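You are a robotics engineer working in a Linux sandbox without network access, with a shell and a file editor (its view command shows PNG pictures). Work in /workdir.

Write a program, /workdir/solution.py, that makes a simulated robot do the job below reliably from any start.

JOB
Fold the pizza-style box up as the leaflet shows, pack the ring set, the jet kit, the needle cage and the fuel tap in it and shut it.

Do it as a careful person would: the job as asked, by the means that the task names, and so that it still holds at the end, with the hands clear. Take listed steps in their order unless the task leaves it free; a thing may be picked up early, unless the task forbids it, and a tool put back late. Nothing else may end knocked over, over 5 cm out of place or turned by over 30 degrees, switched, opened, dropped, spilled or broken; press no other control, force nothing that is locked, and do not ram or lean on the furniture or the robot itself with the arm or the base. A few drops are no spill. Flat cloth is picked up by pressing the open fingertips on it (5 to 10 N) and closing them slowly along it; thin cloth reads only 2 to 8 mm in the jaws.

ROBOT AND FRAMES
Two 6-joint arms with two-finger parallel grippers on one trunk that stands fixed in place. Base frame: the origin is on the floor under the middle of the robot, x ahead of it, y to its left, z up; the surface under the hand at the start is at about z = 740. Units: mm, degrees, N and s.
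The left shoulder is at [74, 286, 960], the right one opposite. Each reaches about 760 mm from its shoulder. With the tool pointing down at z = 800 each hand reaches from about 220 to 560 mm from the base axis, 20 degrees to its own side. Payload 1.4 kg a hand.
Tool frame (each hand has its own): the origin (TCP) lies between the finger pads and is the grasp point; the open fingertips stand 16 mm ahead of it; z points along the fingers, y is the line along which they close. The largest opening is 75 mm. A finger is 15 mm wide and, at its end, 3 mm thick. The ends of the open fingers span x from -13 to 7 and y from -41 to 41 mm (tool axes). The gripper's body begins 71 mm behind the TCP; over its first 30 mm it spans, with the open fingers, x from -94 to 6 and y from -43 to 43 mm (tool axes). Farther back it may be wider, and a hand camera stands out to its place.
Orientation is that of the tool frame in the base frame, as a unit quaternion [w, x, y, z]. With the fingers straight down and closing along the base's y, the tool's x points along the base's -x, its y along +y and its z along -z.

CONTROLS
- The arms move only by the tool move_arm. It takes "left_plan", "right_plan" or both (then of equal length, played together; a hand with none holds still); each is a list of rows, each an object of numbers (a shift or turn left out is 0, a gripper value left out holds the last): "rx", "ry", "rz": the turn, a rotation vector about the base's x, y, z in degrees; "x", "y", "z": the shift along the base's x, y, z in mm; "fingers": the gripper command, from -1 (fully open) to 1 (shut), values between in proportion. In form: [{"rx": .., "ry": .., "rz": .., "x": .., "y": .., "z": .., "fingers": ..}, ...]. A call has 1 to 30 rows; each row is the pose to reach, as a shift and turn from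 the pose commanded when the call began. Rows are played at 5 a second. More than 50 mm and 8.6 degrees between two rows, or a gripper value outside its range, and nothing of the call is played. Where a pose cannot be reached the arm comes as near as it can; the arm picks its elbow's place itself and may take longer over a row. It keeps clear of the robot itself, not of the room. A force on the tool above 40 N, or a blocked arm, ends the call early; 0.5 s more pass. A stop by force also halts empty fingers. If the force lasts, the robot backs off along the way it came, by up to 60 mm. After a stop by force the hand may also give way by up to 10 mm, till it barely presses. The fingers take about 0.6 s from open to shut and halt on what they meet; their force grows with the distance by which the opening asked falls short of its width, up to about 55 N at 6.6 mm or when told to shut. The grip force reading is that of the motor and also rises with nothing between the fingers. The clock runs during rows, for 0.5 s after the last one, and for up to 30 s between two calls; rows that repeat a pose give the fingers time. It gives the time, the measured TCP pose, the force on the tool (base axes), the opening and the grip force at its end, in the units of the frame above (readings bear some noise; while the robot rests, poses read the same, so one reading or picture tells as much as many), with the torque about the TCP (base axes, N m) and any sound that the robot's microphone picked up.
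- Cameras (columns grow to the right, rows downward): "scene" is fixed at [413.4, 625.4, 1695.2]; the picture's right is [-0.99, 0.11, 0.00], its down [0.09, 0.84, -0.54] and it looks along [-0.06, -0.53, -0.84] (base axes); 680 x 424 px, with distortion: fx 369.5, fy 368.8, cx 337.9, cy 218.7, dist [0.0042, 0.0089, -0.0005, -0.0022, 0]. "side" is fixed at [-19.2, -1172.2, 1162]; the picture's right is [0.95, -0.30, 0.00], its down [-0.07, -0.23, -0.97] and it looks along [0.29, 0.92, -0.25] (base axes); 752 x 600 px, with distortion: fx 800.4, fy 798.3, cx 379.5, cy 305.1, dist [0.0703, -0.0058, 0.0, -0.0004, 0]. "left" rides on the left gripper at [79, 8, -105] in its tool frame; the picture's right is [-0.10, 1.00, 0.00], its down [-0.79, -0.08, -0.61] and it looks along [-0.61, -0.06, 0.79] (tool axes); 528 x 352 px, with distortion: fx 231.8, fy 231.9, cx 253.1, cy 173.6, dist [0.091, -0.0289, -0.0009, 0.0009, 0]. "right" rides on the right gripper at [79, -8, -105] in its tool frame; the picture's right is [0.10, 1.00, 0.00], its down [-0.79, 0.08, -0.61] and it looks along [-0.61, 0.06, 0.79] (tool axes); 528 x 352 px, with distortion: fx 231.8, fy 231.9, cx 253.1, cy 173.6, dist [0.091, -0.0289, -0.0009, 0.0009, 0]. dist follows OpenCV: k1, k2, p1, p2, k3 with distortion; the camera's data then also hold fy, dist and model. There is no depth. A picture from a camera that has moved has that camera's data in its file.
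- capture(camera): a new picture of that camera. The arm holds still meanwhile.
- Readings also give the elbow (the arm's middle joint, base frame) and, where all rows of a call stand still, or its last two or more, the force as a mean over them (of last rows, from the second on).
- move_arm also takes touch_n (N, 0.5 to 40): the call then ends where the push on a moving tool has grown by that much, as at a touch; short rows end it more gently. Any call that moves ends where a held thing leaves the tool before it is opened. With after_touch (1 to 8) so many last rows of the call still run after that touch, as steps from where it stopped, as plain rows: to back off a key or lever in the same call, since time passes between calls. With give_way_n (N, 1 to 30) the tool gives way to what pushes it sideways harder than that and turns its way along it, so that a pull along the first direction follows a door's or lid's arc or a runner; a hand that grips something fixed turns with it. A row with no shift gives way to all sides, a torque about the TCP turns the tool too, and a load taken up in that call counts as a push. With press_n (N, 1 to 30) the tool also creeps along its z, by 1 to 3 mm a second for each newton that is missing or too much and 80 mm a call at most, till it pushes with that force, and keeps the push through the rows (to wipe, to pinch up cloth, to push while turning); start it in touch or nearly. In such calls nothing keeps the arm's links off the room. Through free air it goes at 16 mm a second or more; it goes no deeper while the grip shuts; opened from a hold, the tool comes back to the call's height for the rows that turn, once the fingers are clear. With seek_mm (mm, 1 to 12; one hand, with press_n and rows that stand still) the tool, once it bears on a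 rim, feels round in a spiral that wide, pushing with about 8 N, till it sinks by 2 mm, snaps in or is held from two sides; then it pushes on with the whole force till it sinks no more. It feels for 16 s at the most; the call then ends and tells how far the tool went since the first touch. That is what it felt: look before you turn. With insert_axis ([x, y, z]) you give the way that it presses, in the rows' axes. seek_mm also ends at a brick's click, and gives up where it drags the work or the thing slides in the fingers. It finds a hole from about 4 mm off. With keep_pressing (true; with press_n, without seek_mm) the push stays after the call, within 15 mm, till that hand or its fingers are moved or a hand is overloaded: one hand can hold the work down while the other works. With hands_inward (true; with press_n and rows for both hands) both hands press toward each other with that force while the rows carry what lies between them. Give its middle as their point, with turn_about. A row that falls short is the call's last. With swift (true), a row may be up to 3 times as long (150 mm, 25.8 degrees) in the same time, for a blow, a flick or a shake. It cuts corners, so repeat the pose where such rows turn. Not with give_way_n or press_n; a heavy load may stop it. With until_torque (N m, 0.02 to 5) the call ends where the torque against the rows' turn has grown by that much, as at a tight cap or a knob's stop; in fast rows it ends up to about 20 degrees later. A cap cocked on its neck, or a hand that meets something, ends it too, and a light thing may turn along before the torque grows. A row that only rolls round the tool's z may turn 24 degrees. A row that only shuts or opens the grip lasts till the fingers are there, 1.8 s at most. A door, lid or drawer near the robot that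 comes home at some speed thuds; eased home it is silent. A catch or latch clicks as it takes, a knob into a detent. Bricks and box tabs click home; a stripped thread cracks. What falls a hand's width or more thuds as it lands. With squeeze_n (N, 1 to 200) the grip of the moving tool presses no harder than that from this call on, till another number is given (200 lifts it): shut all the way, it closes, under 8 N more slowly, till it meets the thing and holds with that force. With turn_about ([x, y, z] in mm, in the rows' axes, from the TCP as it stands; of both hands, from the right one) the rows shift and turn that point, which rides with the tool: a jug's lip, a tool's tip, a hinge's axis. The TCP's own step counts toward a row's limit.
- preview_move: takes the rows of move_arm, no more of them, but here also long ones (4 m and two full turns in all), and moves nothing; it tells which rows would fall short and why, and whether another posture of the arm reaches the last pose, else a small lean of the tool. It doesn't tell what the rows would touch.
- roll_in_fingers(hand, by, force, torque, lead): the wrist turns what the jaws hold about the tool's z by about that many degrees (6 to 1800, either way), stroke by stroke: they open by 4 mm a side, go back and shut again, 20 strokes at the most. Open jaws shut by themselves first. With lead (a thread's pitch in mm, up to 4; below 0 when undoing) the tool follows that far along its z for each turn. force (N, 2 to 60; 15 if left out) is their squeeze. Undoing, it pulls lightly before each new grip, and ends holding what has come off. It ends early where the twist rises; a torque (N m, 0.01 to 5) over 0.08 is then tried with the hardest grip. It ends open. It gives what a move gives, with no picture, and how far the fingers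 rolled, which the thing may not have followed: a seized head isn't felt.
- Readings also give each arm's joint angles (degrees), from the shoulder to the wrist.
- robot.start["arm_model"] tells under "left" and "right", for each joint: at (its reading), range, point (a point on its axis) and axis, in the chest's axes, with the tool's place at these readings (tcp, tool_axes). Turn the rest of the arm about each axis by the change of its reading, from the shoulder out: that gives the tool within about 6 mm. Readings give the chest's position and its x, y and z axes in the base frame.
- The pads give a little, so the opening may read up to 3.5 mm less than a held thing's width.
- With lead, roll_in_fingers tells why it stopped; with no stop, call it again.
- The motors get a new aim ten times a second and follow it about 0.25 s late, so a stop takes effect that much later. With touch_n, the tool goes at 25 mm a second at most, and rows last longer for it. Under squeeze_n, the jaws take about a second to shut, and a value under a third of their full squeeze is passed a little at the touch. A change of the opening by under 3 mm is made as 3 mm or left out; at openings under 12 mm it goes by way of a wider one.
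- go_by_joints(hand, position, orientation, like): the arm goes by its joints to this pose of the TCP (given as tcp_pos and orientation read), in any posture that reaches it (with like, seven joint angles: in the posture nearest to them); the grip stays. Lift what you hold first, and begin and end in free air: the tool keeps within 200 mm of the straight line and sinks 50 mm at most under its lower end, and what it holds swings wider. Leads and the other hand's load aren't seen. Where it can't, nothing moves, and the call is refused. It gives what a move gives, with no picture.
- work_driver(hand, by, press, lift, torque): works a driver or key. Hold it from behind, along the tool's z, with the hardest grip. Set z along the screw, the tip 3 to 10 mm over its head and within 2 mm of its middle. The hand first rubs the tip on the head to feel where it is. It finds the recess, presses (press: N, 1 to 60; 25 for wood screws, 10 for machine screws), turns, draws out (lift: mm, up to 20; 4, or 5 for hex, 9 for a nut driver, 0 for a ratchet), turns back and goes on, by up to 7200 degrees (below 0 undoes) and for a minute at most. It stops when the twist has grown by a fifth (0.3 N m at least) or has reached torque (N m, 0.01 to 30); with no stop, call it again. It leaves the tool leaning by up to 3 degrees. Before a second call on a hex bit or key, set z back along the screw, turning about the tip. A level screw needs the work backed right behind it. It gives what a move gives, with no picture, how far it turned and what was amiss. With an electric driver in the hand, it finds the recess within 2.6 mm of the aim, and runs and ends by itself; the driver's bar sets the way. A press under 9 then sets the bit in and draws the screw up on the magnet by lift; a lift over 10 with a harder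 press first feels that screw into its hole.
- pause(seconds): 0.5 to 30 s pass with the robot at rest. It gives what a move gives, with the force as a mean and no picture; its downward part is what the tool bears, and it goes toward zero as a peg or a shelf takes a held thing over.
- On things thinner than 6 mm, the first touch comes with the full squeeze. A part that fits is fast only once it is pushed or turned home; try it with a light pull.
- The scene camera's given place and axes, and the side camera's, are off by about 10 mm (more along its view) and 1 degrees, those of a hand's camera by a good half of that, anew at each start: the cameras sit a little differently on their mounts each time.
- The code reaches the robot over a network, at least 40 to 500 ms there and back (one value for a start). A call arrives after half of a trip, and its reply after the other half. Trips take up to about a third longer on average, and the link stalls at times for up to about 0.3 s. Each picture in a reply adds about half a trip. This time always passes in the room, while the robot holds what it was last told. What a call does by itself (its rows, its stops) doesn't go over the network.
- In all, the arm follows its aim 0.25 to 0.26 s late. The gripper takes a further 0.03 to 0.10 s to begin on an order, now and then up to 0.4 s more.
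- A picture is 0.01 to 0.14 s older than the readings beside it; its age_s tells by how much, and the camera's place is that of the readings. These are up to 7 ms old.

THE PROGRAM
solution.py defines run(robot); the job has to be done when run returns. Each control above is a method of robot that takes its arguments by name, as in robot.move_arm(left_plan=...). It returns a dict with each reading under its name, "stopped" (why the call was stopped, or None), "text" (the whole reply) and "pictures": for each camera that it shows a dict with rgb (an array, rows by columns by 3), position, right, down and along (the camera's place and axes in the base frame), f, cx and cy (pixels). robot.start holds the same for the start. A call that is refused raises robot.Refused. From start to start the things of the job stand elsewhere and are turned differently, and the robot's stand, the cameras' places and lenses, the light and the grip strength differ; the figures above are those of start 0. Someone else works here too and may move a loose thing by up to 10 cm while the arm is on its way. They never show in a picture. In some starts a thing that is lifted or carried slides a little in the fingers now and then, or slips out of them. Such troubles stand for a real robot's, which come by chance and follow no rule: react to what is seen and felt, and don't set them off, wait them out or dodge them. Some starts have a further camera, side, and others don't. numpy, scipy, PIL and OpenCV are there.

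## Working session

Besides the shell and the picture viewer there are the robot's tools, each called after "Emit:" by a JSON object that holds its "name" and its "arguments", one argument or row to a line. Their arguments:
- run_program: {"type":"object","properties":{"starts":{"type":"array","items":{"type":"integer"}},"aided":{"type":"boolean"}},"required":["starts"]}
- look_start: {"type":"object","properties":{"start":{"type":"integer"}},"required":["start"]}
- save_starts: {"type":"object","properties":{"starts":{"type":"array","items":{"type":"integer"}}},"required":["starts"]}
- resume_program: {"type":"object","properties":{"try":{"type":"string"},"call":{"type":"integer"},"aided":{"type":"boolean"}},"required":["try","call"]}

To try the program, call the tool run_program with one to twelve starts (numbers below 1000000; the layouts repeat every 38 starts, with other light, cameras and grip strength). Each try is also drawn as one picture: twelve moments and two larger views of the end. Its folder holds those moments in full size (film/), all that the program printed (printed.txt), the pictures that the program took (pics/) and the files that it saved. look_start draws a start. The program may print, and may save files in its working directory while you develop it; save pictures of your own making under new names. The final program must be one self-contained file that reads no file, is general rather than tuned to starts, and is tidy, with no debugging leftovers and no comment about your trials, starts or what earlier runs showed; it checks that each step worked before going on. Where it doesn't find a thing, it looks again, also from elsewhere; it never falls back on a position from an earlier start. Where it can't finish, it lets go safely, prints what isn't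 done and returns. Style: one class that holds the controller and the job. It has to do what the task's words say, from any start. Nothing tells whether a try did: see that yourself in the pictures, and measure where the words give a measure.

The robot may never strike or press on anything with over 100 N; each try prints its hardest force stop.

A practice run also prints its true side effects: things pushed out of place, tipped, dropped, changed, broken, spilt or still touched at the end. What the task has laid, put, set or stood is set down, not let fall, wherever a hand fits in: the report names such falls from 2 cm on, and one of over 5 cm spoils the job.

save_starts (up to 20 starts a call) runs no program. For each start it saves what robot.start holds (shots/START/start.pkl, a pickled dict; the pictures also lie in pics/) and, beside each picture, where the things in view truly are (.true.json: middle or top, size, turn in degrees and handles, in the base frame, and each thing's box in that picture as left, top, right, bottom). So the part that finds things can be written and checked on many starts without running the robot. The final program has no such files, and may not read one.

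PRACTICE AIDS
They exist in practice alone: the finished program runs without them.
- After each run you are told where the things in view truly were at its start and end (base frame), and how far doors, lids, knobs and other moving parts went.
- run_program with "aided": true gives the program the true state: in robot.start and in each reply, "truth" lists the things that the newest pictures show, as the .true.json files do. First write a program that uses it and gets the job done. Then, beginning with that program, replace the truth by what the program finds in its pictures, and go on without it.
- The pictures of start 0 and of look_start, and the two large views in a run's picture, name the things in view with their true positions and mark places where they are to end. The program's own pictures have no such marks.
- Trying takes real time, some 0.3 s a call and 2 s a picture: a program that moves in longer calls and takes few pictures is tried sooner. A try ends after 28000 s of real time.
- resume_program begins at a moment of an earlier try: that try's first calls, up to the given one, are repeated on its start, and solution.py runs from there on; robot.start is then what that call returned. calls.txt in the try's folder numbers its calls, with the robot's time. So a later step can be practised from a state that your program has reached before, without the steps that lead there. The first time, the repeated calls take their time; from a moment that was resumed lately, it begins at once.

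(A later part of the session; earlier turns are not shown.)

```bash
cd /workdir; cat src/d_look.py src/i_parts.py src/j_job.py dev.py
```

```text
    # ------------------------------------------------------------ looking

    def capture(self, camera):
        return self.robot.capture(camera=camera)["pictures"][camera]

    def camera(self, hand):
        """A hand camera's true axes and place, and the axis and the pivot (none for a shift) of each of its errors."""
        p, R, places, axes = self.arm(hand)
        return R @ self.mount[hand][0], p + R @ self.mount[hand][1], [*zip(axes, places), *((a, None) for a in np.eye(3))]

    def panels(self):
        """The panels' axes and shifts in the base frame."""
        (origin, axes), (Rs, shifts) = self.box(), frames(self.angles())
        return axes @ Rs, origin + shifts @ axes.T

    def hidden(self, name, pic):
        """Where the hands and the arms stand in a picture."""
        R, c, _ = self.camera(name)
        mask = own_hand_mask(pic, self.mount[name], self.width(name))
        for hand in (h for h in HANDS if h != name):
            p, tool, places, _ = self.arm(hand)
            points = hand_points(self.width(hand)) @ tool.T + p
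            cube = np.array(list(product((-45, 45), repeat=3)))
            for lump in (points[:48], points[48:], *(np.vstack([a + cube, b + cube]) for a, b in zip(places[1:4], places[2:5]))):
                lump = lump[((lump - c) @ R)[:, 2] > 15]
                if len(lump) > 2:
                    cv2.fillConvexPoly(mask, cv2.convexHull(project(pic, lump, R, c).clip(-3000, 3000).astype(np.int32)), 1)
        return cv2.dilate(mask, np.ones((3, 3), np.uint8)).astype(np.float32)

    def match_edges(self, name, pic, layers, span):
        """Seeks each edge that should show within span pixels of its place."""
        (R, c, _), (axes, shifts), (warmth, light, mask) = self.camera(name), self.panels(), layers
        Rs, ts, on_crease = axes[EDGE_PANEL], shifts[EDGE_PANEL], EDGE_IS_CREASE
        from_above = ((c - ts) * Rs[:, :, 2]).sum(1) > CARD / 2
        way = np.einsum("nij,nj->ni", Rs[:, :, :2], EDGE_WAY)
        outward = np.cross(way, Rs[:, :, 2])
        local = np.c_[EDGE_AT, CARD * from_above]
        points = np.einsum("nij,nj->ni", Rs, local) + ts
        u, depth = project(pic, points, R, c), (points - c) @ R
        along = unit(project(pic, points + way, R, c) - u + 1e-9)
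        normal = along[:, ::-1] * (-1, 1)
        scale = ((project(pic, points + outward, R, c) - u) * normal).sum(1)
        normal, scale = normal * np.sign(scale)[:, None], abs(scale)
        due = (depth[:, 2] > 20) & (np.hypot(depth[:, 0], depth[:, 1]) < 1.5 * depth[:, 2]) & (scale > 0.12)
        due &= (u > 3).all(1) & (u < vec(*mask.shape[::-1]) - 4).all(1) & (sample(mask, u[:, None])[:, 0] < 0.5)
        due &= cast(axes, shifts, c, points - outward * 0.5)[1] > 0.985
        behind = cast(axes, shifts, c, points + outward * np.maximum(2.5, 2 / np.maximum(scale, 0.1))[:, None])[0]
        flat = np.r_[True, abs(self.state[24:]) < 12][EDGE_PANEL]
        due &= np.where(on_crease, flat & from_above & (span <= 8), behind < 0)
        at = np.arange(-span - 1, span + 1.1, 0.5)
        pixels = u[:, None] + normal[:, None] * at[:, None]
        profile, covered = sample(warmth, pixels), sample(mask, pixels) > 0.5
        offset, height = peaks((profile[:, :-4] - profile[:, 4:]) * ~covered[:, 2:-2], at[2:-2], span)
        found = height > 12
        aside, groove = (normal * 3 * scale[:, None])[on_crease, None], 0
        for s in np.linspace(-4, 4, 5):
            line = pixels[on_crease, 2:-2] + (along * s * pic["f"] / depth[:, 2:])[on_crease, None]
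            middle = (2 * sample(light, line) + sample(light, line + aside / 3) + sample(light, line - aside / 3)) / 4
            groove = groove + ((sample(light, line + aside) + sample(light, line - aside)) / 2 / (middle + 1) - 1) / 5
        offset[on_crease], height = peaks(groove, at[2:-2], span)
        found[on_crease] = (height > 0.02) & (height < 0.25) & ~covered[on_crease].any(1)
        keep = due & found
        return (EDGE_PANEL[keep], local[keep], (u + normal * offset[:, None])[keep], normal[keep],
                np.where(on_crease, 0.3, 1)[keep], np.bincount(EDGE_PANEL[due], minlength=len(NAMES)))

    def look(self, hand):
        return self.fit(hand, self.capture(hand))

    def approach(self, hand, p, R, width, later=()):
        """Brings a hand to a pose and looks; False if the box turns out to lie elsewhere."""
        self.travel(hand, self.nearest(hand, p, R), width, later=later)
        self.look(hand)
        return np.linalg.norm(self.pose(hand)[0] - p) < 30

    def fit(self, name, pic, spans=(20, 12, 7, 4, 3)):
        """Fits the box's model to a picture, which corrects the box's pose, its angles and the camera's errors."""
        rgb = cv2.GaussianBlur(pic["rgb"].astype(np.float32), (0, 0), 0.7)
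        layers = 1.3 * rgb[..., 0] - rgb[..., 2], rgb[..., 0] + rgb[..., 1], self.hidden(name, pic)
        before, prior = self.state.copy(), np.linalg.inv(self.cov)
        for span in spans:
            panel, local, found, normal, trust, due = self.match_edges(name, pic, layers, span)
            for _ in range(3):
                (R, c, errors), (axes, shifts), (origin, box) = self.camera(name), self.panels(), self.box()
                points = np.einsum("nij,nj->ni", axes[panel], local) + shifts[panel]
                u = project(pic, points, R, c)
                miss = ((u - found) * normal).sum(1)
                slope = np.stack([((project(pic, points + e / 10, R, c) - u) * normal).sum(1) * 10 for e in np.eye(3)], 1)

                def effect(axis, pivot):
                    return slope @ axis if pivot is None else np.radians((np.cross(axis, points - pivot) * slope).sum(1))

                J = np.zeros((len(miss), len(before)))
                J[:, ERRORS[name]] = -np.array([effect(*error) for error in errors]).T
                J[:, BOX] = np.c_[slope, np.array([effect(axis, origin) for axis in (box[:, 0], box[:, 1], UP)]).T]
                for i, (_, middle, axis, _) in enumerate(list(PANELS.values())[1:]):
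                    J[:, 24 + i] = CARRIED_BY[panel, i] * effect(axes[i + 1] @ (*axis, 0), axes[i + 1] @ (*middle, CARD / 2) + shifts[i + 1])
                weight = trust / (1 + (miss * 5 / span) ** 2) / max(1.2, span / 3) ** 2
                information = J.T @ (J * weight[:, None]) + prior
                self.state = self.state - np.linalg.solve(information, J.T @ (weight * miss) + prior @ (self.state - before))
        self.cov = np.linalg.inv((information + information.T) / 2)
        return np.bincount(panel[abs(miss) < 1.2], minlength=len(NAMES)), due

    def view(self, hand, pic):
        """A picture's hues less those of the table, where the hands hide it, and its camera."""
        tones, hidden = hues(cv2.GaussianBlur(pic["rgb"], (0, 0), 0.7)), self.hidden(hand, pic)
        table = (tones[..., 0] < -0.15) & (tones[..., 2] > 4) & (hidden < 0.5)
        if table.sum() > 15000 or hand not in self.blue:
            self.blue[hand] = np.median(tones[table], 0)
        return pic, tones - self.blue[hand], hidden, *self.camera(hand)[:2]

    def find_box(self, views, turns):
        """Seeks the box's outline all over the table, at these turns from its last one."""
        step, start, best = 5, self.state[PLACE], (400, None)
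        places = grid((-300, -900), (1100, 900), step)
        field = sum(shown * (2.0 * within(tones, BROWN) - 1) for tones, shown in (top_view(view, places, TABLE) for view in views))
        for swing in turns:
            self.state[5] = start[2] + swing
            mask, corner = shadow(self.outlines(), views[0][-1], TABLE, step)
            _, score, _, (column, row) = cv2.minMaxLoc(overlap(field, mask))
            if score > best[0]:
                best = score, start + (*(places[row, column] - corner), swing)
        self.state[PLACE] = start if best[1] is None else best[1]
        self.cov[PLACE], self.cov[:, PLACE] = 0, 0
        self.doubt(PLACE, (30, 30, 6))
        return best[1] is not None

    def spread(self, stance):
        """Brings both hands, open, to poses high over the table."""
        paths = {}
        for hand, (*place, roll) in zip(HANDS, stance):
            q = inverse(hand, vec(*place), rz(roll) @ DOWN)[0]
            paths[hand] = list(np.linspace(self.aim[hand], q, 2 + int(abs(q - self.aim[hand]).max() / 7))[1:])
        self.play(paths, dict.fromkeys(HANDS, OPEN), dict.fromkeys(HANDS, np.zeros(6)), rest=2, free=True)

    def survey(self):
        """Finds the cameras' mounts, the blank, the table's edges, the leaflet and the parts."""
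        views, found, fits = [], False, dict.fromkeys(HANDS, 0.5)
        for stance in STANCES:
            self.spread(stance)
            pics = {hand: self.capture(hand) for hand in HANDS}
            for hand in (h for h in HANDS if fits[h] < 0.75):
                mount, fit = camera_mount(pics[hand], hand, self.width(hand))
                if fit > fits[hand]:
                    self.mount[hand], fits[hand] = mount, fit
            found = found or self.find_box([self.view(hand, pics[hand]) for hand in HANDS], range(-80, 81, 4))
            for hand in HANDS:
                if found:
                    self.fit(hand, pics[hand], (28, 20, 12, 7, 4, 3))
                views.append(self.view(hand, pics[hand]))
            if found and len(views) > 2:
                self.map_table(views)
                sightings = {name: max((find_part(view, name, self.table) for view in views), key=lambda s: s[1]) for name in PARTS}
                self.parts = {name: place for name, (place, score) in sightings.items() if score > 0.45}
                if min(score for _, score in sightings.values()) > SURE:
                    break
        if not found:
            raise Unfinished("find the blank")
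        self.map_table(views)

    def outlines(self):
        """The panels' outlines in the base frame."""
        return [np.insert(outline, 2, 0, 1) @ R.T + shift for outline, R, shift in zip(OUTLINES, *self.panels())]

    def map_table(self, views):
        places = grid((100, -700), (900, 700), 5)
        seen, free, blank = np.zeros((3, *places.shape[:2]), np.uint8)
        for view in views:
            tones, shown = top_view(view, places, TABLE)
            seen |= shown
            free |= shown & within(tones, BLUE)
        for outline in self.outlines() + [footprint(name, place, 12) for name, place in self.parts.items()]:
            cv2.fillPoly(blank, [((outline[:, :2] - places[0, 0]) / 5).round().astype(np.int32)[:, ::-1]], 1)
        blank = cv2.dilate(blank, np.ones((3, 3), np.uint8))
        top = cv2.morphologyEx(free, cv2.MORPH_OPEN, np.ones((9, 9), np.uint8))
        near = np.argmax(top.sum(1) > 30)
        self.table = places[near, np.argmax(top[near:near + 70].sum(0) > 15)]
        other = seen & (1 - (free | blank))
        other &= cv2.dilate(cv2.morphologyEx(other, cv2.MORPH_OPEN, np.ones((13, 19), np.uint8)), np.ones((7, 9), np.uint8))
        other[:near + 45] = 0
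        foot = [places[np.argmax(column), j] for j, column in enumerate(other.T) if j % 4 == 0 and column.any()]
        self.leaflet = np.array([(x + 0.45 * h, y, TABLE + h) for x, y in foot if y > self.table[1] for h in range(0, 271, 30)]).reshape(-1, 3)

    # ------------------------------------------------------------ the parts

    def part_grip(self, place, way, lean, level=0):
        """The pose that holds a part whose underside lies at a place, so far over the table."""
        R = rz(place[2] + way) @ ry(-lean) @ DOWN
        p = vec(*place[:2], 0) - R @ PAD
        p[2] = TABLE + level + 2 - (R @ fingertip(R, -UP))[2]
        return self.in_box(p, R)

    def sight(self, name):
        """Seeks a part in a new picture from the right hand."""
        place, score = find_part(self.view("right", self.capture("right")), name, self.table)
        self.note("sight", name, place, round(score, 2))
        if score > SURE:
            self.parts[name] = place
        return score > SURE

    def seek(self, name):
        """Looks for a part where it was last, and then all over its half of the table."""
        places = [self.parts.pop(name)[:2] - (40, 0)] if name in self.parts else []
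        for x, y in places + [(330, -300), (470, -300), (470, -120), (330, -120), (380, 30)]:
            R = rz(atan(y + 300, x - 60)) @ ry(-10) @ DOWN
            self.travel("right", self.nearest("right", *self.in_box(vec(np.clip(x, 270, 520), y, TABLE + 150), R)), OPEN)
            if self.sight(name):
                return
        raise Unfinished(f"find the {name}")

    def plan_move(self, name, targets, level):
        """How to grip a part (way, skew, lean, width) and at which of these (cost, place) targets to set it down."""
        (length, width, _), obstacles, options = PARTS[name][0], [self.obstacles({}, [name])], []
        for way, lean in product(range(0, 360, 90), range(-20, 61, 10)):
            size = length if way % 180 else width
            if level and size > width + 5:
                continue
            for skew in (0, -12, 12, -24, 24):
                p, R = self.part_grip(self.parts[name], way + skew, lean)
                score, path = self.rate("right", [(p, R), (p + UP * 30, R), (p - R[:, 2] * 50, R)], OPEN, obstacles)
                if score > 0:
                    break
            for cost, place in targets if score > 0 else ():
                ends = []
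                for swing in (0, 180) if level else (-way,):
                    p, R = self.part_grip(place, way + swing - (way % 180 if level else 0), lean, level)
                    room, end = self.rate("right", [(p, R), (p + UP * (66 if level else 30), R)], size + 10, obstacles)
                    if room > 0:
                        total = min(score, 8) + min(room, 6) - cost - abs(lean - 10) / 10 - abs(skew) / 5 - (size - width) / 3
                        ends.append((total - abs(end[0] - path[0]).max() / 60, (way + skew, lean, size, (p, R), place + (0, 0, swing * (not level)))))
                options += ends
                if ends:
                    break
        return self.choose(options, name) if options else None

    def move_part(self, name, targets, level=0, goes=6):
        """Takes a part to the first of some places that can be reached; False if none can."""
        for _ in range(goes):
            if name not in self.parts:
                self.seek(name)
            plan, before = self.plan_move(name, targets(), level), self.parts[name]
            if plan is None:
                return False
            way, lean, size, end, place = plan
            p, R = self.part_grip(before, way, lean)
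            self.travel("right", self.nearest("right", p - R[:, 2] * 55, R), OPEN)
            if not self.sight(name):
                self.seek(name)
                continue
            period = 90 if PARTS[name][0][0] == PARTS[name][0][1] else 180
            change = self.parts[name] - before
            change[2] = (change[2] + period / 2) % period - period / 2
            if np.linalg.norm(change / (25, 25, 15)) > 1:
                continue
            p, R = self.part_grip(before + change, way, lean)
            self.steer("right", [(p - R[:, 2] * z, R) for z in (42, 30, 22, 15, 9, 4, 0)], [OPEN] * 7, [np.zeros(6)] * 7, (2,))
            if -6 < self.grip("right", 0, 25) - size < 6 and self.carry(end, level):
                self.set_down(end, size)
                self.parts[name] = place
                return True
            (p, R), _ = self.pose("right"), self.grip("right", OPEN)
            self.follow("right", [(p - R[:, 2] * z, R) for z in (15, 35, 55)], free=True)
            self.parts[name] = vec(*self.arm("right")[0][:2], before[2])
            self.seek(name)
        raise Unfinished(f"pick up the {name}")

    def carry(self, end, level):
        """Carries what the right hand holds to over a pose, low but clear of the box's walls; False if it slips out."""
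        (p, R), width, goal = self.pose("right", self.aim["right"]), self.width("right"), self.nearest("right", *end)
        n = 3 + int(max(np.linalg.norm(end[0] - p) / 30, abs(goal - self.aim["right"]).max() / 7))
        poses = [(p + UP * 15, R)]
        for at, q in zip(np.linspace(p, end[0], n), np.linspace(self.aim["right"], goal, n)):
            high = np.interp(box_distance(at[:2], -90, 90), (60, 110), (66, 32)) if level else 32
            poses.append((at + UP * high, self.pose("right", q)[1]))
        self.make_room("right", [self.nearest("right", *pose) for pose in poses])
        if self.follow("right", poses, rest=2, free=True) and level:
            self.look("right")
        return abs(self.width("right") - width) < 5 and np.linalg.norm(self.pose("right")[0] - poses[-1][0]) < 110

    def set_down(self, end, size):
        (p, R), high = end, self.pose("right")[0][2] - end[0][2]
        heights = [high, *np.arange(high - 4, 14, -12), 11, 6, 1, -2]
        self.steer("right", [(p + UP * z, R) for z in heights], [0] * len(heights), [np.zeros(6)] * len(heights), (2,))
        self.grip("right", min(size + 10, OPEN))
        p, R = self.pose("right")
        self.follow("right", [(p + UP * z, R) for z in (8, 25, 50, 75)], free=True)

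    def station(self, name):
        """The place for the box that suits a stage of the work, lies on the table and keeps clear of the leaflet."""
        near, far = np.array(STATIONS[name], float)
        axes, shifts = frames(self.angles())
        rim = np.vstack([points @ R.T + shift for points, R, shift in zip(RIMS, axes, shifts)])[::3]
        options = []
        for x, swing in product(range(350, 451, 5), (0, -4, 4)):
            place = near + (far - near) * (x - near[0]) / (far[0] - near[0]) + (0, 0, swing)
            gap = cdist(rim @ rz(place[2]).T + (*place[:2], TABLE), self.leaflet).min(initial=99)
            options.append((min(gap, 40) / 2 - max(0, self.table[0] + 90 - x) / 3 - abs(x - near[0]) / 15 - abs(swing) / 2, place))
        return max(options, key=lambda option: option[0])[1]

    def in_way(self, places):
        """How deep places lie in the room that the blank needs on its way to its first station and there."""
        depths = []
        for x, y, swing in np.linspace(self.state[PLACE], self.station("front"), 5)[1:]:
            local = (places - (x, y)) @ rz(swing)[:2, :2]
            depths.append(np.minimum(200 - abs(local[..., 0]), local[..., 1] + np.interp(abs(local[..., 0]), (130, 200), (310, 215))))
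        return np.max(depths, 0)

    def free_places(self, name, cost):
        """Places where a part can stand free on the table, the cheapest first."""
        places = grid(self.table + 42, (680, 0), 15).reshape(-1, 2)
        others = [place[:2] for other, place in self.parts.items() if other != name]
        places = places[(cdist(places, np.reshape(others, (-1, 2))).min(1, initial=99) > 76) & (cdist(places, self.leaflet[:, :2]).min(1, initial=99) > 70)]
        costs = cost(places)
        return [(costs[i], vec(*places[i], atan(places[i, 1] + 300, places[i, 0] - 60))) for i in np.argsort(costs)[:40]]

    def clear_way(self):
        """Sets the parts that lie where the box is folded aside."""
        def cost(places):
            return np.maximum(self.in_way(places) + 10, 0) / 2 + abs(np.linalg.norm(places - (60, -300), axis=1) - 300) / 60 + places[:, 1] / 100

        for name in sorted(PARTS, key=lambda n: self.parts.get(n, (0, 0))[1]):
            if name not in self.parts or self.in_way(self.parts[name][:2]) > 0:
                self.move_part(name, lambda: self.free_places(name, cost))

    def pack(self, name):
        def slot():
            origin, axes = self.box()
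            return [(0, vec(*(origin + axes @ (*PARTS[name][3], 0))[:2], self.state[5] + 90))]

        def cost(places):
            return np.linalg.norm(places - self.state[:2] - (0, -260), axis=1) / 30

        if not self.move_part(name, slot, CARD) and not (self.move_part(name, lambda: self.free_places(name, cost)) and self.move_part(name, slot, CARD)):
            raise Unfinished(f"reach the {name}")

    # ------------------------------------------------------------ the job

    def fold_sides(self):
        sides = list(SIDES[::1 if self.state[0] > 385 else -1])
        try:
            self.fold_flat(sides[0], 76, "front")
        except Unfinished:
            sides.reverse()
            self.fold_flat(sides[0], 76, "front")
        for side in sides[::-1]:
            self.fold_flat(side, 76, "front")

    def turn_front_ears(self):
        self.slide("front")
        for ear in ("right front ear", "left front ear"):
            self.turn_ear(ear, 71, 100)

    def turn_back_ears(self):
        self.slide("back")
        for ear in ("right back ear", "left back ear"):
            self.turn_ear(ear, 86, 100)

    def fold_wings(self):
        for name, goal in (("lid flap", 80), ("left lid wing", 90), ("right lid wing", 90)):
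            self.fold_flat(name, goal, "back")

    def lift_lid(self):
        self.slide("lid")
        self.raise_lid()
        self.stand_lid()

    def pack_parts(self):
        for name in PARTS:
            self.pack(name)

    def retire(self):
        self.let_go()
        for hand in HANDS:
            self.park(hand)

    def steps(self):
        return [self.survey, self.clear_way, self.fold_sides, self.turn_front_ears, self.fold_front, self.turn_back_ears,
                self.fold_wings, self.lift_lid, self.pack_parts, self.shut, self.retire]
from sol import *
import sol,pickle,time,json,inspect,copy
np.set_printoptions(precision=1,suppress=True,linewidth=200)
SH={'left side':'LS','right side':'RS','left front ear':'LFE','right front ear':'RFE','left back ear':'LBE','right back ear':'RBE','front wall':'FW','wall top':'WT','inner wall':'IW','back wall':'BW','lid':'LID','left lid wing':'LW','right lid wing':'RW','lid flap':'FL'}
def log(*a):
    with open('log.txt','a') as f: print(' '.join(' '.join(map(str,a)).split()).replace('[ ','['),file=f)
class Spy:
    def __init__(s,r): s.r=r; s.n=0; s.start=r.start; s.Refused=r.Refused; s.truth={}; s.take(r.start)
    def take(s,rep):
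        s.now={t['name']:t for t in rep.get('truth',[])}; s.truth.update(s.now); return rep
    def __getattr__(s,k):
        def f(**kw):
            s.n+=1; return s.take(getattr(s.r,k)(**kw))
        return f
def outline(s,name,pic,sc=2):
    im=cv2.resize(pic['rgb'],None,fx=sc,fy=sc,interpolation=cv2.INTER_CUBIC); R,c,_=s.camera(name); A,S=s.panels()
    for P,Rp,t in zip(OUTLINES,A,S):
        Q=np.vstack([np.linspace(a,b,max(2,int(np.linalg.norm(a-b)/2))) for a,b in zip(P,np.roll(P,-1,0))])
        X=np.c_[Q,np.full(len(Q),3.*(((c-t)@Rp)[2]>1.5))]@Rp.T+t; vis=cast(A,S,c,X)[1]>.985
        for u in project(pic,X[vis&(((X-c)@R)[:,2]>20)],R,c).clip(-999,2000): cv2.circle(im,tuple(int(v) for v in ((u+.5)*sc-.5)*16),8,(255,0,0),-1,cv2.LINE_AA,4)
    return im[...,::-1]
def caller(): return next((f.function for f in inspect.stack(0)[2:] if f.function not in('follow','go','play','steer','look','fit','approach')),'')
def slim(r): return {k:v for k,v in r.items() if k not in('pictures','truth')}
class Dev(BoxPacker):
    aid=True
    def __init__(s,robot):
        super().__init__(Spy(robot)); s.old={}; log('start',time.strftime('%H:%M:%S'))
    def tang(s,t=None):
        t=s.robot.truth if t is None else t; return {k:t['pizza-style box '+k]['now'] for k in SH if 'pizza-style box '+k in t}
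    def tbox(s):
        b=s.robot.truth.get('pizza-style box'); return b and vec(*b['centre'][:2],b['yaw'])
    def usetruth(s):
        s.state[PLACE]=s.tbox(); s.cov[PLACE]=0; s.cov[:,PLACE]=0; s.cov[PLACE,PLACE]=.5
        for k,v in s.tang(s.robot.now).items(): s.expect(k,v,.5)
    def status(s):
        b=s.robot.truth.get('pizza-style box'); t=s.tang(); ch={k:v for k,v in t.items() if abs(v-s.old.get(k,0))>1.4}; s.old.update(ch); out='|'
        if b and abs(s.tbox()-s.old.get('box',0)).max()>1.5: s.old['box']=s.tbox(); out+=f" {b['centre'][0]:.0f} {b['centre'][1]:.0f} {b['yaw']:.0f}"
        if b and b['tilt']: out+=' t%d'%b['tilt']
        for k in PARTS:
            if k in s.robot.now:
                v=vec(*s.robot.now[k]['centre'],s.robot.now[k]['yaw'],s.robot.now[k]['tilt'])
                if k in s.old and abs(v-s.old[k]).max()>2.5: out+=f' {k[:4]}{v.round()}'.replace('. ',' ').replace('.]',']')
                if k not in s.old or abs(v-s.old[k]).max()>2.5: s.old[k]=v
        return out+' '+' '.join(f'{SH[k]}={v:.0f}' for k,v in ch.items())
    def play(s,paths,*a,**k):
        tag=caller(); ok=super().play(paths,*a,**k); L=s.reply; msg=f"{s.robot.n} {L['t']:.0f}s {tag}"; B=s.box()[1]
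        for h in paths:
            p,R=s.pose(h); g,G=s.pose(h,s.aim[h]); msg+=f" {h[0]}:{p.round()} e{(p-g).round()} a{turn_of(R@G.T).round()} F{(vec(*L[h+'_force'])@B).round()} w{L[h+'_width']:.0f}/{L[h+'_finger_force']:.0f} D{np.linalg.norm(s.sent[h][0]-s.reading(h)[0]):.0f}".replace('. ',' ').replace('.]',']').replace('-0 ','0 ').replace('-0]','0]')
        extra=[l[:130] for l in L['text'].split('\n') if not l.startswith(('t:','left_','right_','chest','left joints allow','right joints allow','stops so far'))]
        log(msg,s.status(),extra or ''); return ok
    def note(s,*a): log('  ',*a)
    def capture(s,name):
        pic=super().capture(name); s.shot=s.robot.n
        if name in HANDS: pickle.dump(dict(name=name,tag=caller(),pic=pic,me=s.dump(),reply=slim(s.reply),box=s.tbox(),ang=s.tang(s.robot.now),truth=s.robot.now,known=s.robot.truth),open(f'look{s.robot.n:03d}.pkl','wb'))
        return pic
    def fit(s,name,pic,*a,**k):
        if s.aid: s.usetruth()
        before=s.pose(name)[0]; r=super().fit(name,pic,*a,**k); t=s.tang(s.robot.now)
        log(s.robot.n,' look',name[0],f'{r[0].sum()}/{r[1].sum()}','d',(s.pose(name)[0]-before).round(),*(['boxerr',(s.state[PLACE]-s.tbox()).round()] if s.tbox() is not None and not s.aid else []),*[f'{SH[k]}={s.angles()[k]:.0f}({v:.0f})' for k,v in t.items() if abs(v-s.angles()[k])>2.5],s.status())
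        cv2.imwrite(f'look{s.robot.n:03d}.jpg',outline(s,name,pic,1.5)); return r
    def choose(s,options,what):
        o=super().choose(options,what); log('  choose',what,len(options),round(max(x[0] for x in options),1),*[np.round(x[0]) if isinstance(x,tuple) and np.ndim(x[0])==1 else x[:3] if isinstance(x,tuple) else round(x) if isinstance(x,float) else x for x in [*o,*getattr(o[0],'args',[])[1:2]] if isinstance(x,(str,float,int,tuple))]); return o
    def dump(s): return copy.deepcopy({k:v for k,v in s.__dict__.items() if k not in('robot','reply')})
    def mark(s,name):
        pickle.dump((s.dump(),s.robot.n,s.robot.truth,slim(s.reply)),open(f'{name}.pkl','wb')); log('MARK',name,'call',s.robot.n,f"{s.reply['t']:.0f}s",time.strftime('%H:%M:%S'),s.tbox(),*[f'{SH[k]}={v:.0f}' for k,v in s.tang().items() if abs(v)>2])
    def load_me(s,d):
        s.__dict__.update(copy.deepcopy(d))
        if len(s.state)==50: k=np.r_[0:24,36:50]; s.state=s.state[k]; s.cov=s.cov[np.ix_(k,k)]; s.leaflet=np.zeros((0,3))
    def restore(s,f):
        d,s.robot.n,t,s.reply=pickle.load(open('/workdir/runs/'+f+'.pkl','rb')); s.load_me(d); s.robot.truth={**t,**s.robot.truth}
    def relook(s,f):
        d=pickle.load(open('/workdir/runs/'+f+'.pkl','rb')); s.load_me(d['me']); s.reply=d['reply']; s.robot.n=int(f[-3:]); s.robot.truth={**d['truth'],**s.robot.truth}; s.robot.now=d['truth']; s.fit(d['name'],d['pic'])
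    def snap(s,*cams):
        for c in cams:
            pic=s.capture(c); keep=s.state.copy(),s.cov.copy(); s.usetruth(); cv2.imwrite(f'look{s.robot.n:03d}.jpg',outline(s,c,pic,1.5) if c in HANDS else pic['rgb'][...,::-1]); s.state,s.cov=keep
    def job(s,first=None,last=None):
        import traceback
        on=first is None
        try:
            for f in s.steps():
                on=on or f.__name__==first
                if on: f(); s.mark(f.__name__)
                if f.__name__==last: break
            log('END ok')
        except Unfinished as e: log('END FAIL',e)
        except Exception: log('END CRASH',traceback.format_exc())
```

```bash
cd /workdir; cat src/e_fold.py src/h_lid.py
```

```text
    # ------------------------------------------------------------ folding

    def choose(self, options, what):
        """The best of (score, option) pairs."""
        if not options:
            raise Unfinished(what)
        return max(options, key=lambda pair: pair[0])[1]

    def leanings(self, hand, p, leans=(0, 15, 30), rolls=range(-105, 106, 30), swings=(0,)):
        """Tool axes for a hand at p: leaning out along the arm, swung across it and rolled, each with a small cost."""
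        origin, axes = self.box()
        arm = origin + axes @ p - vec(60, 300 * SIDE[hand], 0)
        for lean, swing, roll in product(leans, swings, rolls):
            yield (axes.T @ rz(atan(arm[1], arm[0])) @ ry(-lean) @ rx(swing) @ rz(roll) @ DOWN,
                   (abs(lean) + abs(swing)) / 30 + abs(roll) / 100)

    def holds(self, hand, obstacles, walls):
        """The ways in which a hand can hold the box still, by one of these walls or else by pressing on it.

        Each is a score, the balls where the hand is and where it is sent, and what to do."""
        found = []

        def add(score, q, load, action):
            if score > 0:
                found.append((score, *(np.concatenate(part) for part in zip(balls(hand, q), balls(hand, q + self.give(hand, q, load)))), action))

        for wall in walls:
            near = [self.obstacles({}, [n for n in NAMES if wall in lineage(n) or n in FRONT])]
            for grip in product((-1, 1), (-30, -15, 0, 15, 30), (-55, -25, 0, 25, 55)):
                score, path = self.rate(hand, [self.edge_grip(wall, *grip, 92, 6 * (not self.locked))], 30, near + obstacles, 8)
                add(score / 2 - abs(grip[1]) / 15, path[0], vec(0, 0, -8, 0, 0, 0), partial(self.hold_wall, hand, wall, grip))
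        for spot in () if walls else product((-45, 0, 45), (-55, -20, 20, 55, 115, 170), [CARD]):
            for R, cost in self.leanings(hand, spot, swings=(-15, 0, 15)):
                tip = fingertip(R, -UP)
                score, path = self.rate(hand, [(spot - R @ tip, R)], 0, obstacles, HOLD)
                add(score / 2 - cost - abs(spot[1]) / 40, path[0], np.r_[-UP * HOLD, tip], partial(self.hold_down, hand, vec(*spot), R))
        if self.holder == hand and bool(walls) == (self.width(hand) > 1.2):
            if walls or self.rate(hand, [self.pose(hand, self.aim[hand])], 0, obstacles)[0] > 2:
                add(7 - abs(self.pose(hand)[0][1]) / 40 * (not walls), self.aim[hand], self.load[hand], lambda: True)
        return found

    def team(self, hand, strokes, obstacles, what, walls=()):
        """Picks a hand's stroke from (score, joint path, plan) and sets the other hand to hold the box for it."""
        holds, pairs = self.holds(OTHER[hand], obstacles, walls), []
        for score, path, plan in strokes if holds else ():
            scores, centres, radii = (np.array(part) for part in list(zip(*holds))[:3])
            own, size = (np.concatenate(part) for part in zip(*(balls(hand, q) for q in path)))
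            gap = (cdist(centres.reshape(-1, 3), own) - size - radii.reshape(-1, 1)).reshape(len(holds), -1).min(1)
            total = score + scores + np.minimum(gap, 45) / 3 - 100 * (gap < 25)
            if total.max() > -50:
                pairs.append((total.max(), (holds[total.argmax()][3], plan, gap[total.argmax()])))
        hold, plan, _ = self.choose(pairs, what)
        return plan if hold() else None

    def hold_down(self, hand, spot, R):
        """Presses the card on the table with shut fingers."""
        self.let_go()
        tip = fingertip(R, -UP)
        self.travel(hand, self.nearest(hand, spot - R @ tip + UP * 16, R), 0, rest=0)
        poses, loads = self.landing((spot - R @ tip, R), tip, HOLD, 16)
        self.follow(hand, poses, load=loads, rest=0)
        self.holder = hand
        return True

    def hold_wall(self, hand, name, grip):
        """Grips a wall, stands it upright and presses it on the table."""
        self.let_go()
        held = self.take_wall(hand, name, grip, 30)
        self.holder = hand
        if not held:
            self.let_go()
            return False
        pose = self.pose(hand) if self.locked else self.edge_grip(name, *grip, 93, 8)
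        self.follow(hand, [pose] * 3, load=[vec(0, 0, -f, 0, 0, 10) for f in (0, 4, 8)])
        if not self.locked:
            self.expect(name, 90, 2)
        self.doubt(PLACE, (3, 3, 1))
        return True

    def landing(self, pose, at, force, height):
        """Poses and loads that set the tool down gently from a height and then press with a force."""
        heights, forces = np.arange(height - 6, 0, -5), [*np.arange(0, min(force, 4), 1.3), *np.arange(4, force, 4), force]
        return ([(pose[0] + UP * z, pose[1]) for z in heights] + [pose] * len(forces),
                [np.r_[-UP * f, at] for f in [0] * len(heights) + forces])

    def let_go(self):
        """Lifts the hand that holds the box still."""
        if self.holder:
            hand, self.holder = self.holder, None
            p, R = self.pose(hand, self.aim[hand])
            if 1.2 < self.width(hand) < 20:
                self.follow(hand, [(p, R)], load=np.zeros(6), rest=0)
                self.grip(hand, 32)
                for name in () if self.locked else SIDES:
                    self.doubt(ANGLE[name], 10)
            self.follow(hand, [(p + UP * z, R) for z in (0, 25, 40)], load=np.zeros(6), rest=0)

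    def edge_grip(self, name, flip, lean, along, a, tilt, depth=12, angles={}):
        """The pose that holds a wall standing at this angle by its faces, with the tool tilted inward over its crease."""
        middle, axis, out, up = crease(name, angles)
        pointing = out * sin(tilt) - up * cos(tilt)
        closing = flip * np.cross(axis, pointing)
        R = np.c_[np.cross(closing, pointing), closing, pointing] @ ry(lean)
        tip = fingertip(R, pointing) * (1, 0, 1)
        return middle + axis * along + (out * cos(a) + up * sin(a)) * (STRADDLE.get(name, (0, 49))[1] - depth) - R @ tip, R

    def ear_grip(self, name, flip, wall, a, lean=0):
        """The pose that holds an ear by its faces, for this angle of its wall and of the ear."""
        middle, axis, out, up = crease(name, {PANELS[name][0]: wall})
        closing = flip * unit((up * cos(a) - out * sin(a)) * (1, 1, 0))
        return (middle + (out * cos(a) + up * sin(a)) * 38 + axis * np.sign(axis[2]) * 24,
                np.c_[np.cross(UP, closing), closing, -UP] @ ry(lean))

    def turn_ear(self, name, low, high, goes=5):
        """Grips an ear and turns it in well past its place, till it stays between two angles."""
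        hand, wall, full = "right" if "front" in name else "left", PANELS[name][0], np.interp(low, (70, 86), (141, 176))
        for go in range(goes + 1):
            slope, start, options = self.angles()[wall], self.angles()[name], []
            if low <= start <= high:
                return
            if go == goes:
                raise Unfinished(f"turn in the {name}")
            full += 6 * (low - 15 < start < low)
            for end in (full, 130) if start < 55 else (full,) if start < low else (low - 22,):
                picks = np.linspace(start, min(end, 168), 7)
                obstacles = [self.obstacles({name: a, wall: 88}, [name, wall]) for a in picks]
                for flip, lean in product((-1, 1), (-24, -12, 0, 12, 24)):
                    score, path = self.rate(hand, [self.ear_grip(name, flip, slope if a == start else 87, a, lean) for a in picks], 3, obstacles)
                    if score > 0 and abs(np.diff(path, axis=0)).max() < 60:
                        cost = min(abs(path[0] - self.aim[hand]).max(), 60) / 20 + abs(lean) / 6 + (full - end) / 6
                        options.append((score - cost, path, (flip, lean, end, path)))
            plan = self.team(hand, options, obstacles[-1:], f"reach the {name}", SIDES * self.locked)
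            if plan is None:
                continue
            flip, lean, end, path = plan
            p, R = self.ear_grip(name, flip, slope, start, lean)
            if not self.approach(hand, p + UP * 34, R, 34, path):
                continue
            slope, start = self.angles()[wall], self.angles()[name]
            p, R = self.ear_grip(name, flip, slope, start, lean)
            self.follow(hand, [(p + UP * z, R) for z in (26, 16, 7, 0)], free=True)
            self.grip(hand, 0, 30)
            angles = [*np.linspace(start, end, 2 + int(abs(end - start) / 8))[1:], end]
            self.follow(hand, [self.ear_grip(name, flip, 88, a, lean) for a in angles])
            rest = 0.55 * end if end > start else low + 6
            self.follow(hand, [self.ear_grip(name, flip, 89, a, lean) for a in np.linspace(end, rest, 2 + int(abs(end - rest) / 8))[1:]])
            p, R = self.pose(hand)
            self.follow(hand, [(p + UP * z, R) for z in (0, 0, 0, 15, 35, 55)], [0, 26], np.zeros(6), free=True, squeeze_n=200)
            self.doubt(PLACE, (3, 3, 1))
            self.expect(name, rest - 4, 10)
            self.expect(wall, max(slope, 80), 6)
            self.look(hand)

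    def take_wall(self, hand, name, grip, squeeze):
        """Comes down over a raised wall's edge and grips it."""
        def pose():
            a = self.angles()[name]
            return self.edge_grip(name, *grip, a, np.clip(a - 90, -10, 0))

        if not self.approach(hand, pose()[0] + UP * 35, pose()[1], 34):
            return False
        p, R = pose()
        self.follow(hand, [(p - R[:, 2] * z, R) for z in (26, 16, 7, 0)], free=True)
        return self.grip(hand, 0, squeeze) > 1.2

    def slide(self, station, slack=1, goes=5):
        """Slides and turns the box to a station by one of its raised sides."""
        goal = self.station(station)

        def carried(pose, share):
            miss = (goal - self.state[PLACE]) * share
            return rz(miss[2]) @ pose[0] + self.box()[1].T @ vec(*miss[:2], 0), rz(miss[2]) @ pose[1]

        for _ in range(goes):
            if np.linalg.norm((goal - self.state[PLACE]) / (12, 18, 5)) < slack:
                return
            options = []
            for name in (n for n in SIDES if self.angles()[n] > 55):
                a = self.angles()[name]
                obstacles = [self.obstacles({}, [n for n in NAMES if name in lineage(n)]), self.obstacles(dict.fromkeys(CREASES, 0))]
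                for hand, *grip in product(HANDS, (-1, 1), (-30, -15, 0, 15, 30), (-50, -25, 0, 25, 50)):
                    pose = self.edge_grip(name, *grip, a, np.clip(a - 90, -10, 0))
                    for share in (1, 0.6, 0.3):
                        score, path = self.rate(hand, [pose, carried(pose, share)], 30, obstacles)
                        if score > 2 and abs(path[1] - path[0]).max() < 120:
                            cost = abs(grip[1]) / 8 + abs(grip[2] - 25) / 30 + abs(path[0] - self.aim[hand]).max() / 30
                            options.append((score + 30 * share - cost, (hand, name, grip, share, path)))
                        if score > 2 or len(path) < 2:
                            break
            hand, name, grip, share, path = self.choose(options, "move the box")
            self.let_go()
            self.make_room(hand, path)
            if self.take_wall(hand, name, grip, 30):
                p, R = self.pose(hand)
                end = carried((p + UP * 3, R), share)
                self.follow(hand, [(p + UP * 3, R)] + self.line((p + UP * 3, R), end, 20) + [(end[0] - UP * 3, end[1])], free=True)
                (p1, R1), (origin, axes) = self.pose(hand), self.box()
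                swing = turn_of(R1 @ R.T)[2]
                self.state[PLACE] += (*(axes @ (p1 - rz(swing) @ p))[:2], swing)
            p, R = self.pose(hand)
            self.grip(hand, 30)
            self.follow(hand, [(p + UP * z, R) for z in (15, 35, 55)], free=True)
            self.doubt(PLACE, (6, 6, 3))
            self.doubt(ANGLE[name], 6)
            self.look(hand)
        raise Unfinished("move the box to where it can be folded")

    def straddle(self, name, flip, lean, along, start, end, tilt, style):
        """The poses, openings and angles by which one finger folds a panel while the other stands on the card inside its crease."""
        middle, axis, out, up = crease(name, self.angles())
        strip, length, _ = STRADDLE[name]

        def edge(a, reach=length):
            b = 0.2 * a
            return vec(strip * cos(b) + reach * cos(a) + 1.5 * sin(a), strip * sin(b) + reach * sin(a) - 1.5 * cos(a) - 1.5)

        inner, first = (style[0], style[1]) if edge(start)[1] < 8 else (52, 0)
        inner = min(inner, OPEN - 5.5 - edge(start)[0])
        steps, inner = [(first, min(OPEN, inner + edge(start)[0] + (5.5 if first else OPEN)), inner, start)], inner - 3
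        overlap, reach = min(22, (edge(start) + (inner, 0)) @ (-sin(first), cos(first))), None
        for a in np.linspace(start, end, 2 + int((end - start) / (6 if first else 8))):
            at = edge(a, reach or length) + (inner, 0)
            phi = atan(at[1], at[0])
            if a > tilt + 92 and start < 50:
                break
            if reach is None:
                phi = min(phi - np.degrees(np.arcsin(min(1, overlap / np.linalg.norm(at)))), first + a - start) if a < 90 else tilt
                if phi > tilt + 2 and start < 32:
                    break
                phi = min(phi, tilt, first + a - start)
                if a > phi + 90:
                    reach = length - at @ (-sin(phi), cos(phi)) / sin(a - phi)
                    at = edge(a, reach) + (inner, 0)
            steps.append((phi, at @ (cos(phi), sin(phi)), inner, a))
        poses = []
        for phi, width, inner, _ in steps:
            closing, pointing = -flip * (out * cos(phi) + up * sin(phi)), out * sin(phi) - up * cos(phi)
            R = np.c_[np.cross(closing, pointing), closing, pointing] @ ry(lean)
            tip = fingertip(R, -up, width, flip) * (1, 0, 1) + (0, flip * width / 2, 0)
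            poses.append((middle + axis * along - out * inner + up * (CARD / 2 + 3 * max(0, sin(phi))) - R @ tip, R))
        return poses, [step[1] for step in steps], [step[-1] for step in steps]

    def fold_flat(self, name, goal, station, goes=12):
        """Folds a panel that hangs on a flat one, in as many goes as it takes till it stays at the goal angle."""
        shares = {name: 0.2, "inner wall": 0.8} if name == "wall top" else {name: 1}
        end, moved = (goal + 9 * len(shares)) / 0.6, [n for n in NAMES if name in lineage(n)]
        for go in range(goes + 1):
            start, style = sum(self.angles()[n] for n in shares), STYLES[go % len(STYLES)]
            if start > goal - 4:
                return
            if go == goes:
                raise Unfinished(f"fold the {name}")
            if max(self.angles()[side] for side in SIDES) > 55 and (start < 55 or name not in SIDES or self.state[0] < 335):
                self.slide(station, 2.5)
            options, obstacles = [], {}
            for hand, flip, lean, along in product(HANDS, (-1, 1), (-20, -10, 0, 10, 20, 35), STRADDLE[name][2]):
                for tilt in (40, 33, 26):
                    poses, widths, angles = self.straddle(name, flip, lean, along, start, end, tilt, style)
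                    picks = 0, len(poses) // 2, -1
                    for a in (angles[i] for i in picks if angles[i] not in obstacles):
                        obstacles[a] = self.obstacles({n: a * share for n, share in shares.items()}, moved)
                    score, path = self.rate(hand, [poses[i] for i in picks], [widths[i] for i in picks], [obstacles[angles[i]] for i in picks], PRESS)
                    if score > 0:
                        away = abs(path[0] - self.aim[hand]).max()
                        options.append((min(score, 8) + tilt / 3 - abs(lean) / 6 - abs(along) / 100 - min(away, 40) / 10, (hand, flip, lean, along, tilt)))
                        break
            hand, flip, lean, along, tilt = self.choose(options, f"reach the {name}")
            self.let_go()
            poses, widths, _ = self.straddle(name, flip, lean, along, start, end, tilt, style)
            p, R = poses[0]
            if np.linalg.norm(self.pose(hand)[0] - p - UP * 20) > 55 or start < 12 or np.linalg.norm(turn_of(self.pose(hand)[1] @ R.T)) > 8:
                if not self.approach(hand, p + UP * 16, R, widths[0], [self.solve(hand, *poses[-1])[0]]):
                    continue
            start = sum(self.angles()[n] for n in shares)
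            poses, widths, angles = self.straddle(name, flip, lean, along, start, end, tilt, style)
            tip, flat = fingertip(R, -UP) * (1, 0, 1), start < 12
            down, loads = self.lead_in(hand, *self.landing(poses[0], tip + (0, flip * (widths[0] / 7 if flat else 30), 0), 16, 16))
            press = [np.r_[-UP * PRESS, tip + (0, flip * w / 2, 0)] for w in widths[1:]]
            if start < 50:
                inward = np.r_[-crease(name, {})[2] * style[2] * flat, 0, 0, 0]
                self.follow(hand, down + [poses[1]] * 2, [widths[0]] * len(down) + [widths[1] - 2], loads + [loads[-1] + inward], rest=0)
                first = [np.r_[-UP * PRESS, tip + (0, flip * widths[1] * y, 0)] + inward for y in (style[3] if flat else (0.45, 0.45))]
                self.follow(hand, [poses[1]] * len(first) + poses[2:], 0, first + [load + inward for load in press[1:]], rest=0, squeeze_n=16)
            else:
                self.follow(hand, down + poses[1:2] + poses[1:], [OPEN] * len(down) + [w - 2 for w in widths[1:2] * 2 + widths[1:]],
                            loads + press[:1] + press, rest=2)
            rest = max(start, 0.6 * angles[-1] - 9 * len(shares))
            p, R = self.straddle(name, flip, lean, along, rest, max(end, rest + 10), tilt, style)[0][0]
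            self.ease_off(hand, flip, tip, (p + UP * (16 + 40 * sin(rest)), R))
            self.doubt(PLACE, (5, 5, 1.5))
            for n, share in shares.items():
                self.expect(n, rest * share, 12)
            self.look(hand)
            self.note("GO", name, "style", style, "lean", lean, "from", round(start), "to", round(sum(self.angles()[n] for n in shares)))

    def ease_off(self, hand, flip, tip, goal):
        """Lets a folded panel spring back while one finger still holds the card down, and then lifts the hand."""
        for _ in range(4):
            (p, R), width = self.pose(hand), self.width(hand)
            opening = np.linspace(width, OPEN, 2 + int(max(0, OPEN - width) / 11))
            back = [(p + R @ (0, flip * (width - w) / 2, 0), R) for w in (*opening, OPEN)]
            press = [np.r_[-UP * 8, tip + (0, flip * w / 2, 0)] for w in (*opening, OPEN)]
            lifted = back[-1][0] + UP * 20, back[-1][1]
            if self.follow(hand, back + [lifted] + self.line(lifted, goal, 40), [width + 1, width + 4, *opening[1:] + 3],
                           press + [np.zeros(6)], free=True, squeeze_n=200):
                return
        raise Unfinished("take the hand off the box")

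    def lead_in(self, hand, poses, loads):
        """Puts the way from where the hand is before these poses and loads."""
        here, (p, R) = self.pose(hand, self.aim[hand]), poses[0]
        if here[0][2] - p[2] < 12:
            return poses, loads
        lead = [(vec(*p[:2], here[0][2] - 5), R)]
        lead += self.line(lead[0], (p + UP * 6, R), 16)
        return lead + poses, [np.zeros(6)] * len(lead) + loads

    def raise_lid(self):
        """Takes the lid by its flap and stands it up with the back wall."""
        flap = self.angles()["lid flap"]
        steps = [(a, 8 * min(1, a / 40), max(flap - 20, flap - a)) for a in np.linspace(0, 64, 13)]

        def poses(grip):
            return [self.edge_grip("lid flap", *grip, f, f - 90, 16, {"back wall": wall, "lid": lid}) for wall, lid, f in steps]

        picks = 0, 6, 12
        obstacles = [self.obstacles(dict(zip(("back wall", "lid", "lid flap"), steps[i])), ["lid flap", "lid"]) for i in picks]
        options = []
        for hand, *grip in product(["left"], (-1, 1), (-30, -15, 0, 15, 30), (0,)):
            score, path = self.rate(hand, [poses(grip)[i] for i in picks], 20, obstacles)
            if score > 0:
                options.append((score - abs(grip[1]) / 10, (hand, tuple(grip))))
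        hand, grip = self.choose(options, "reach the lid's flap")
        self.hold_down("right", vec(0, -45, CARD), rx(20) @ DOWN)
        self.take_wall(hand, "lid flap", grip, 30)
        self.follow(hand, poses(grip)[1:], rest=2)
        self.follow(hand, poses(grip)[-2:4:-1])
        p, R = self.pose(hand)
        self.follow(hand, [(p - R[:, 2] * z, R) for z in (0, 0, 15, 35, 55)], 30, free=True, squeeze_n=200)
        self.expect("back wall", 25, 12)
        self.expect("lid", 3, 8)
        self.look(hand)

    def pointer(self, tip, tilt, roll):
        """The pose whose fingertips lie at a place, pointing down and by the tilt toward the lid's crease."""
        R = rx(tilt) @ rz(roll) @ DOWN
        return tip - R @ (0, 0, TIP), R

    def on_lid(self, wall, lid, reach, off):
        """The place so far along the lid from its crease and so far off its outer face."""
        middle, _, out, up = crease("lid", {"back wall": wall})
        return middle + (out * cos(lid) + up * sin(lid)) * reach + (out * sin(lid) - up * cos(lid)) * (off + CARD / 2)

    def pusher(self, total, off=0):
        wall = np.interp(total, (0, 40, 115), (0, 40, 90))
        reach = np.interp(total, (20, 45, 75, 130, 160), (148, 120, 65, 65, 115))
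        tip = self.on_lid(wall, total - wall, reach, off + np.interp(total, (20, 50), (12, 3)))
        return self.pointer(tip, -np.interp(total, (25, 45, 80, 130), (58, 65, 65, 30)), 0)

    def get_behind(self):
        total = self.angles()["back wall"] + self.angles()["lid"]
        p, R = self.pusher(total, 9)
        self.travel("left", self.nearest("left", p + (0, 45, 5), R), 0)
        self.go("left", p, R, free=True)
        return total

    def stand_lid(self):
        total = self.get_behind()
        self.follow("left", [self.pusher(a) for a in np.linspace(total, 116, 14)])
        self.follow("left", [self.pusher(a) for a in np.linspace(110, 45, 9)] + [self.pusher(40, 15)], free=True)
        self.expect("back wall", 38, 8)
        self.expect("lid", 3, 5)
        self.look("right")
        self.let_go()
        p, R = self.pose("right")
        self.follow("right", [(p + UP * 25, R), (p + (0, -10, 50), R)], rest=0)

    def clamp(self, lid, width=OPEN):
        """The pose with one fingertip on the lid and, when wide open, the other behind the back wall."""
        front = self.on_lid(90, lid, 65, 2)
        R = rx(-np.degrees(np.arccos((96 - front[1]) / OPEN)) if width == OPEN else -38) @ DOWN
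        return front - R @ (0, -width / 2, TIP), R

    def shut(self):
        """Pushes the lid over while the other hand holds the box and then steers the flap in."""
        self.holder = None
        self.get_behind()
        self.holder = "left"
        self.approach("right", *self.pointer(vec(0, -115, 45), 50, 0), 0)
        self.go("right", *self.pointer(vec(0, -97, 36), 50, 0), free=True)
        self.follow("left", [self.pusher(a) for a in np.linspace(45, 122, 11)])
        lids, widths = (38, 44, 50, 56, 62, 68, 72), (15, 30, 45, 60, OPEN, OPEN, OPEN)
        self.follow("left", [self.clamp(*step) for step in zip(lids, widths)], widths)
        self.follow("right", [self.pointer(vec(0, y, z), tilt, 0) for y, z, tilt in ((-105, 42, 45), (-115, 55, 37), (-115, 62, 30), (-110, 62, 25))], free=True)
        self.snap("right")
        self.steer("right", [self.pointer(vec(0, y, 62), 25, 0) for y in (-100, -90, -82, -76, -74)], [0] * 5,
                   [vec(0, f, 0, 0, 0, TIP) for f in (0, 1.2, 2.4, 4, 4)], (3,))
        self.follow("left", [self.clamp(a) for a in (75, 78, 81)], load=[vec(0, 0, -f, 0, -37, TIP) for f in (3, 6, 9)])
        self.go("right", *self.pointer(vec(0, -120, 85), 25, 0), load=np.zeros(6))
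        self.snap("right")
        self.follow("left", [self.clamp(a) for a in (84, 87, 90)], load=vec(0, 0, -9, 0, -37, TIP))
        self.go("right", *self.pointer(vec(0, -70, 80), 20, 0))
        poses, loads = self.landing(self.pointer(vec(0, -70, 53), 20, 0), vec(0, 0, TIP), 14, 22)
        self.follow("right", poses, load=loads, rest=3)
        self.follow("right", [self.pointer(vec(0, -70 - z, 53 + z), 20, 0) for z in (0, 0, 10, 30, 60)], load=np.zeros(6))
        p, R = self.clamp(90)
        self.follow("left", [(p + vec(0, 0.4, 1) * z, R) for z in (0, 5, 15, 30, 60, 100, 140)], load=np.zeros(6), rest=3)
        self.holder = None
        for name, angle in (("back wall", 88), ("lid", 90), ("lid flap", 88)):
            self.expect(name, angle, 5)
        self.doubt(PLACE, (5, 8, 2))
        self.look("right")
```

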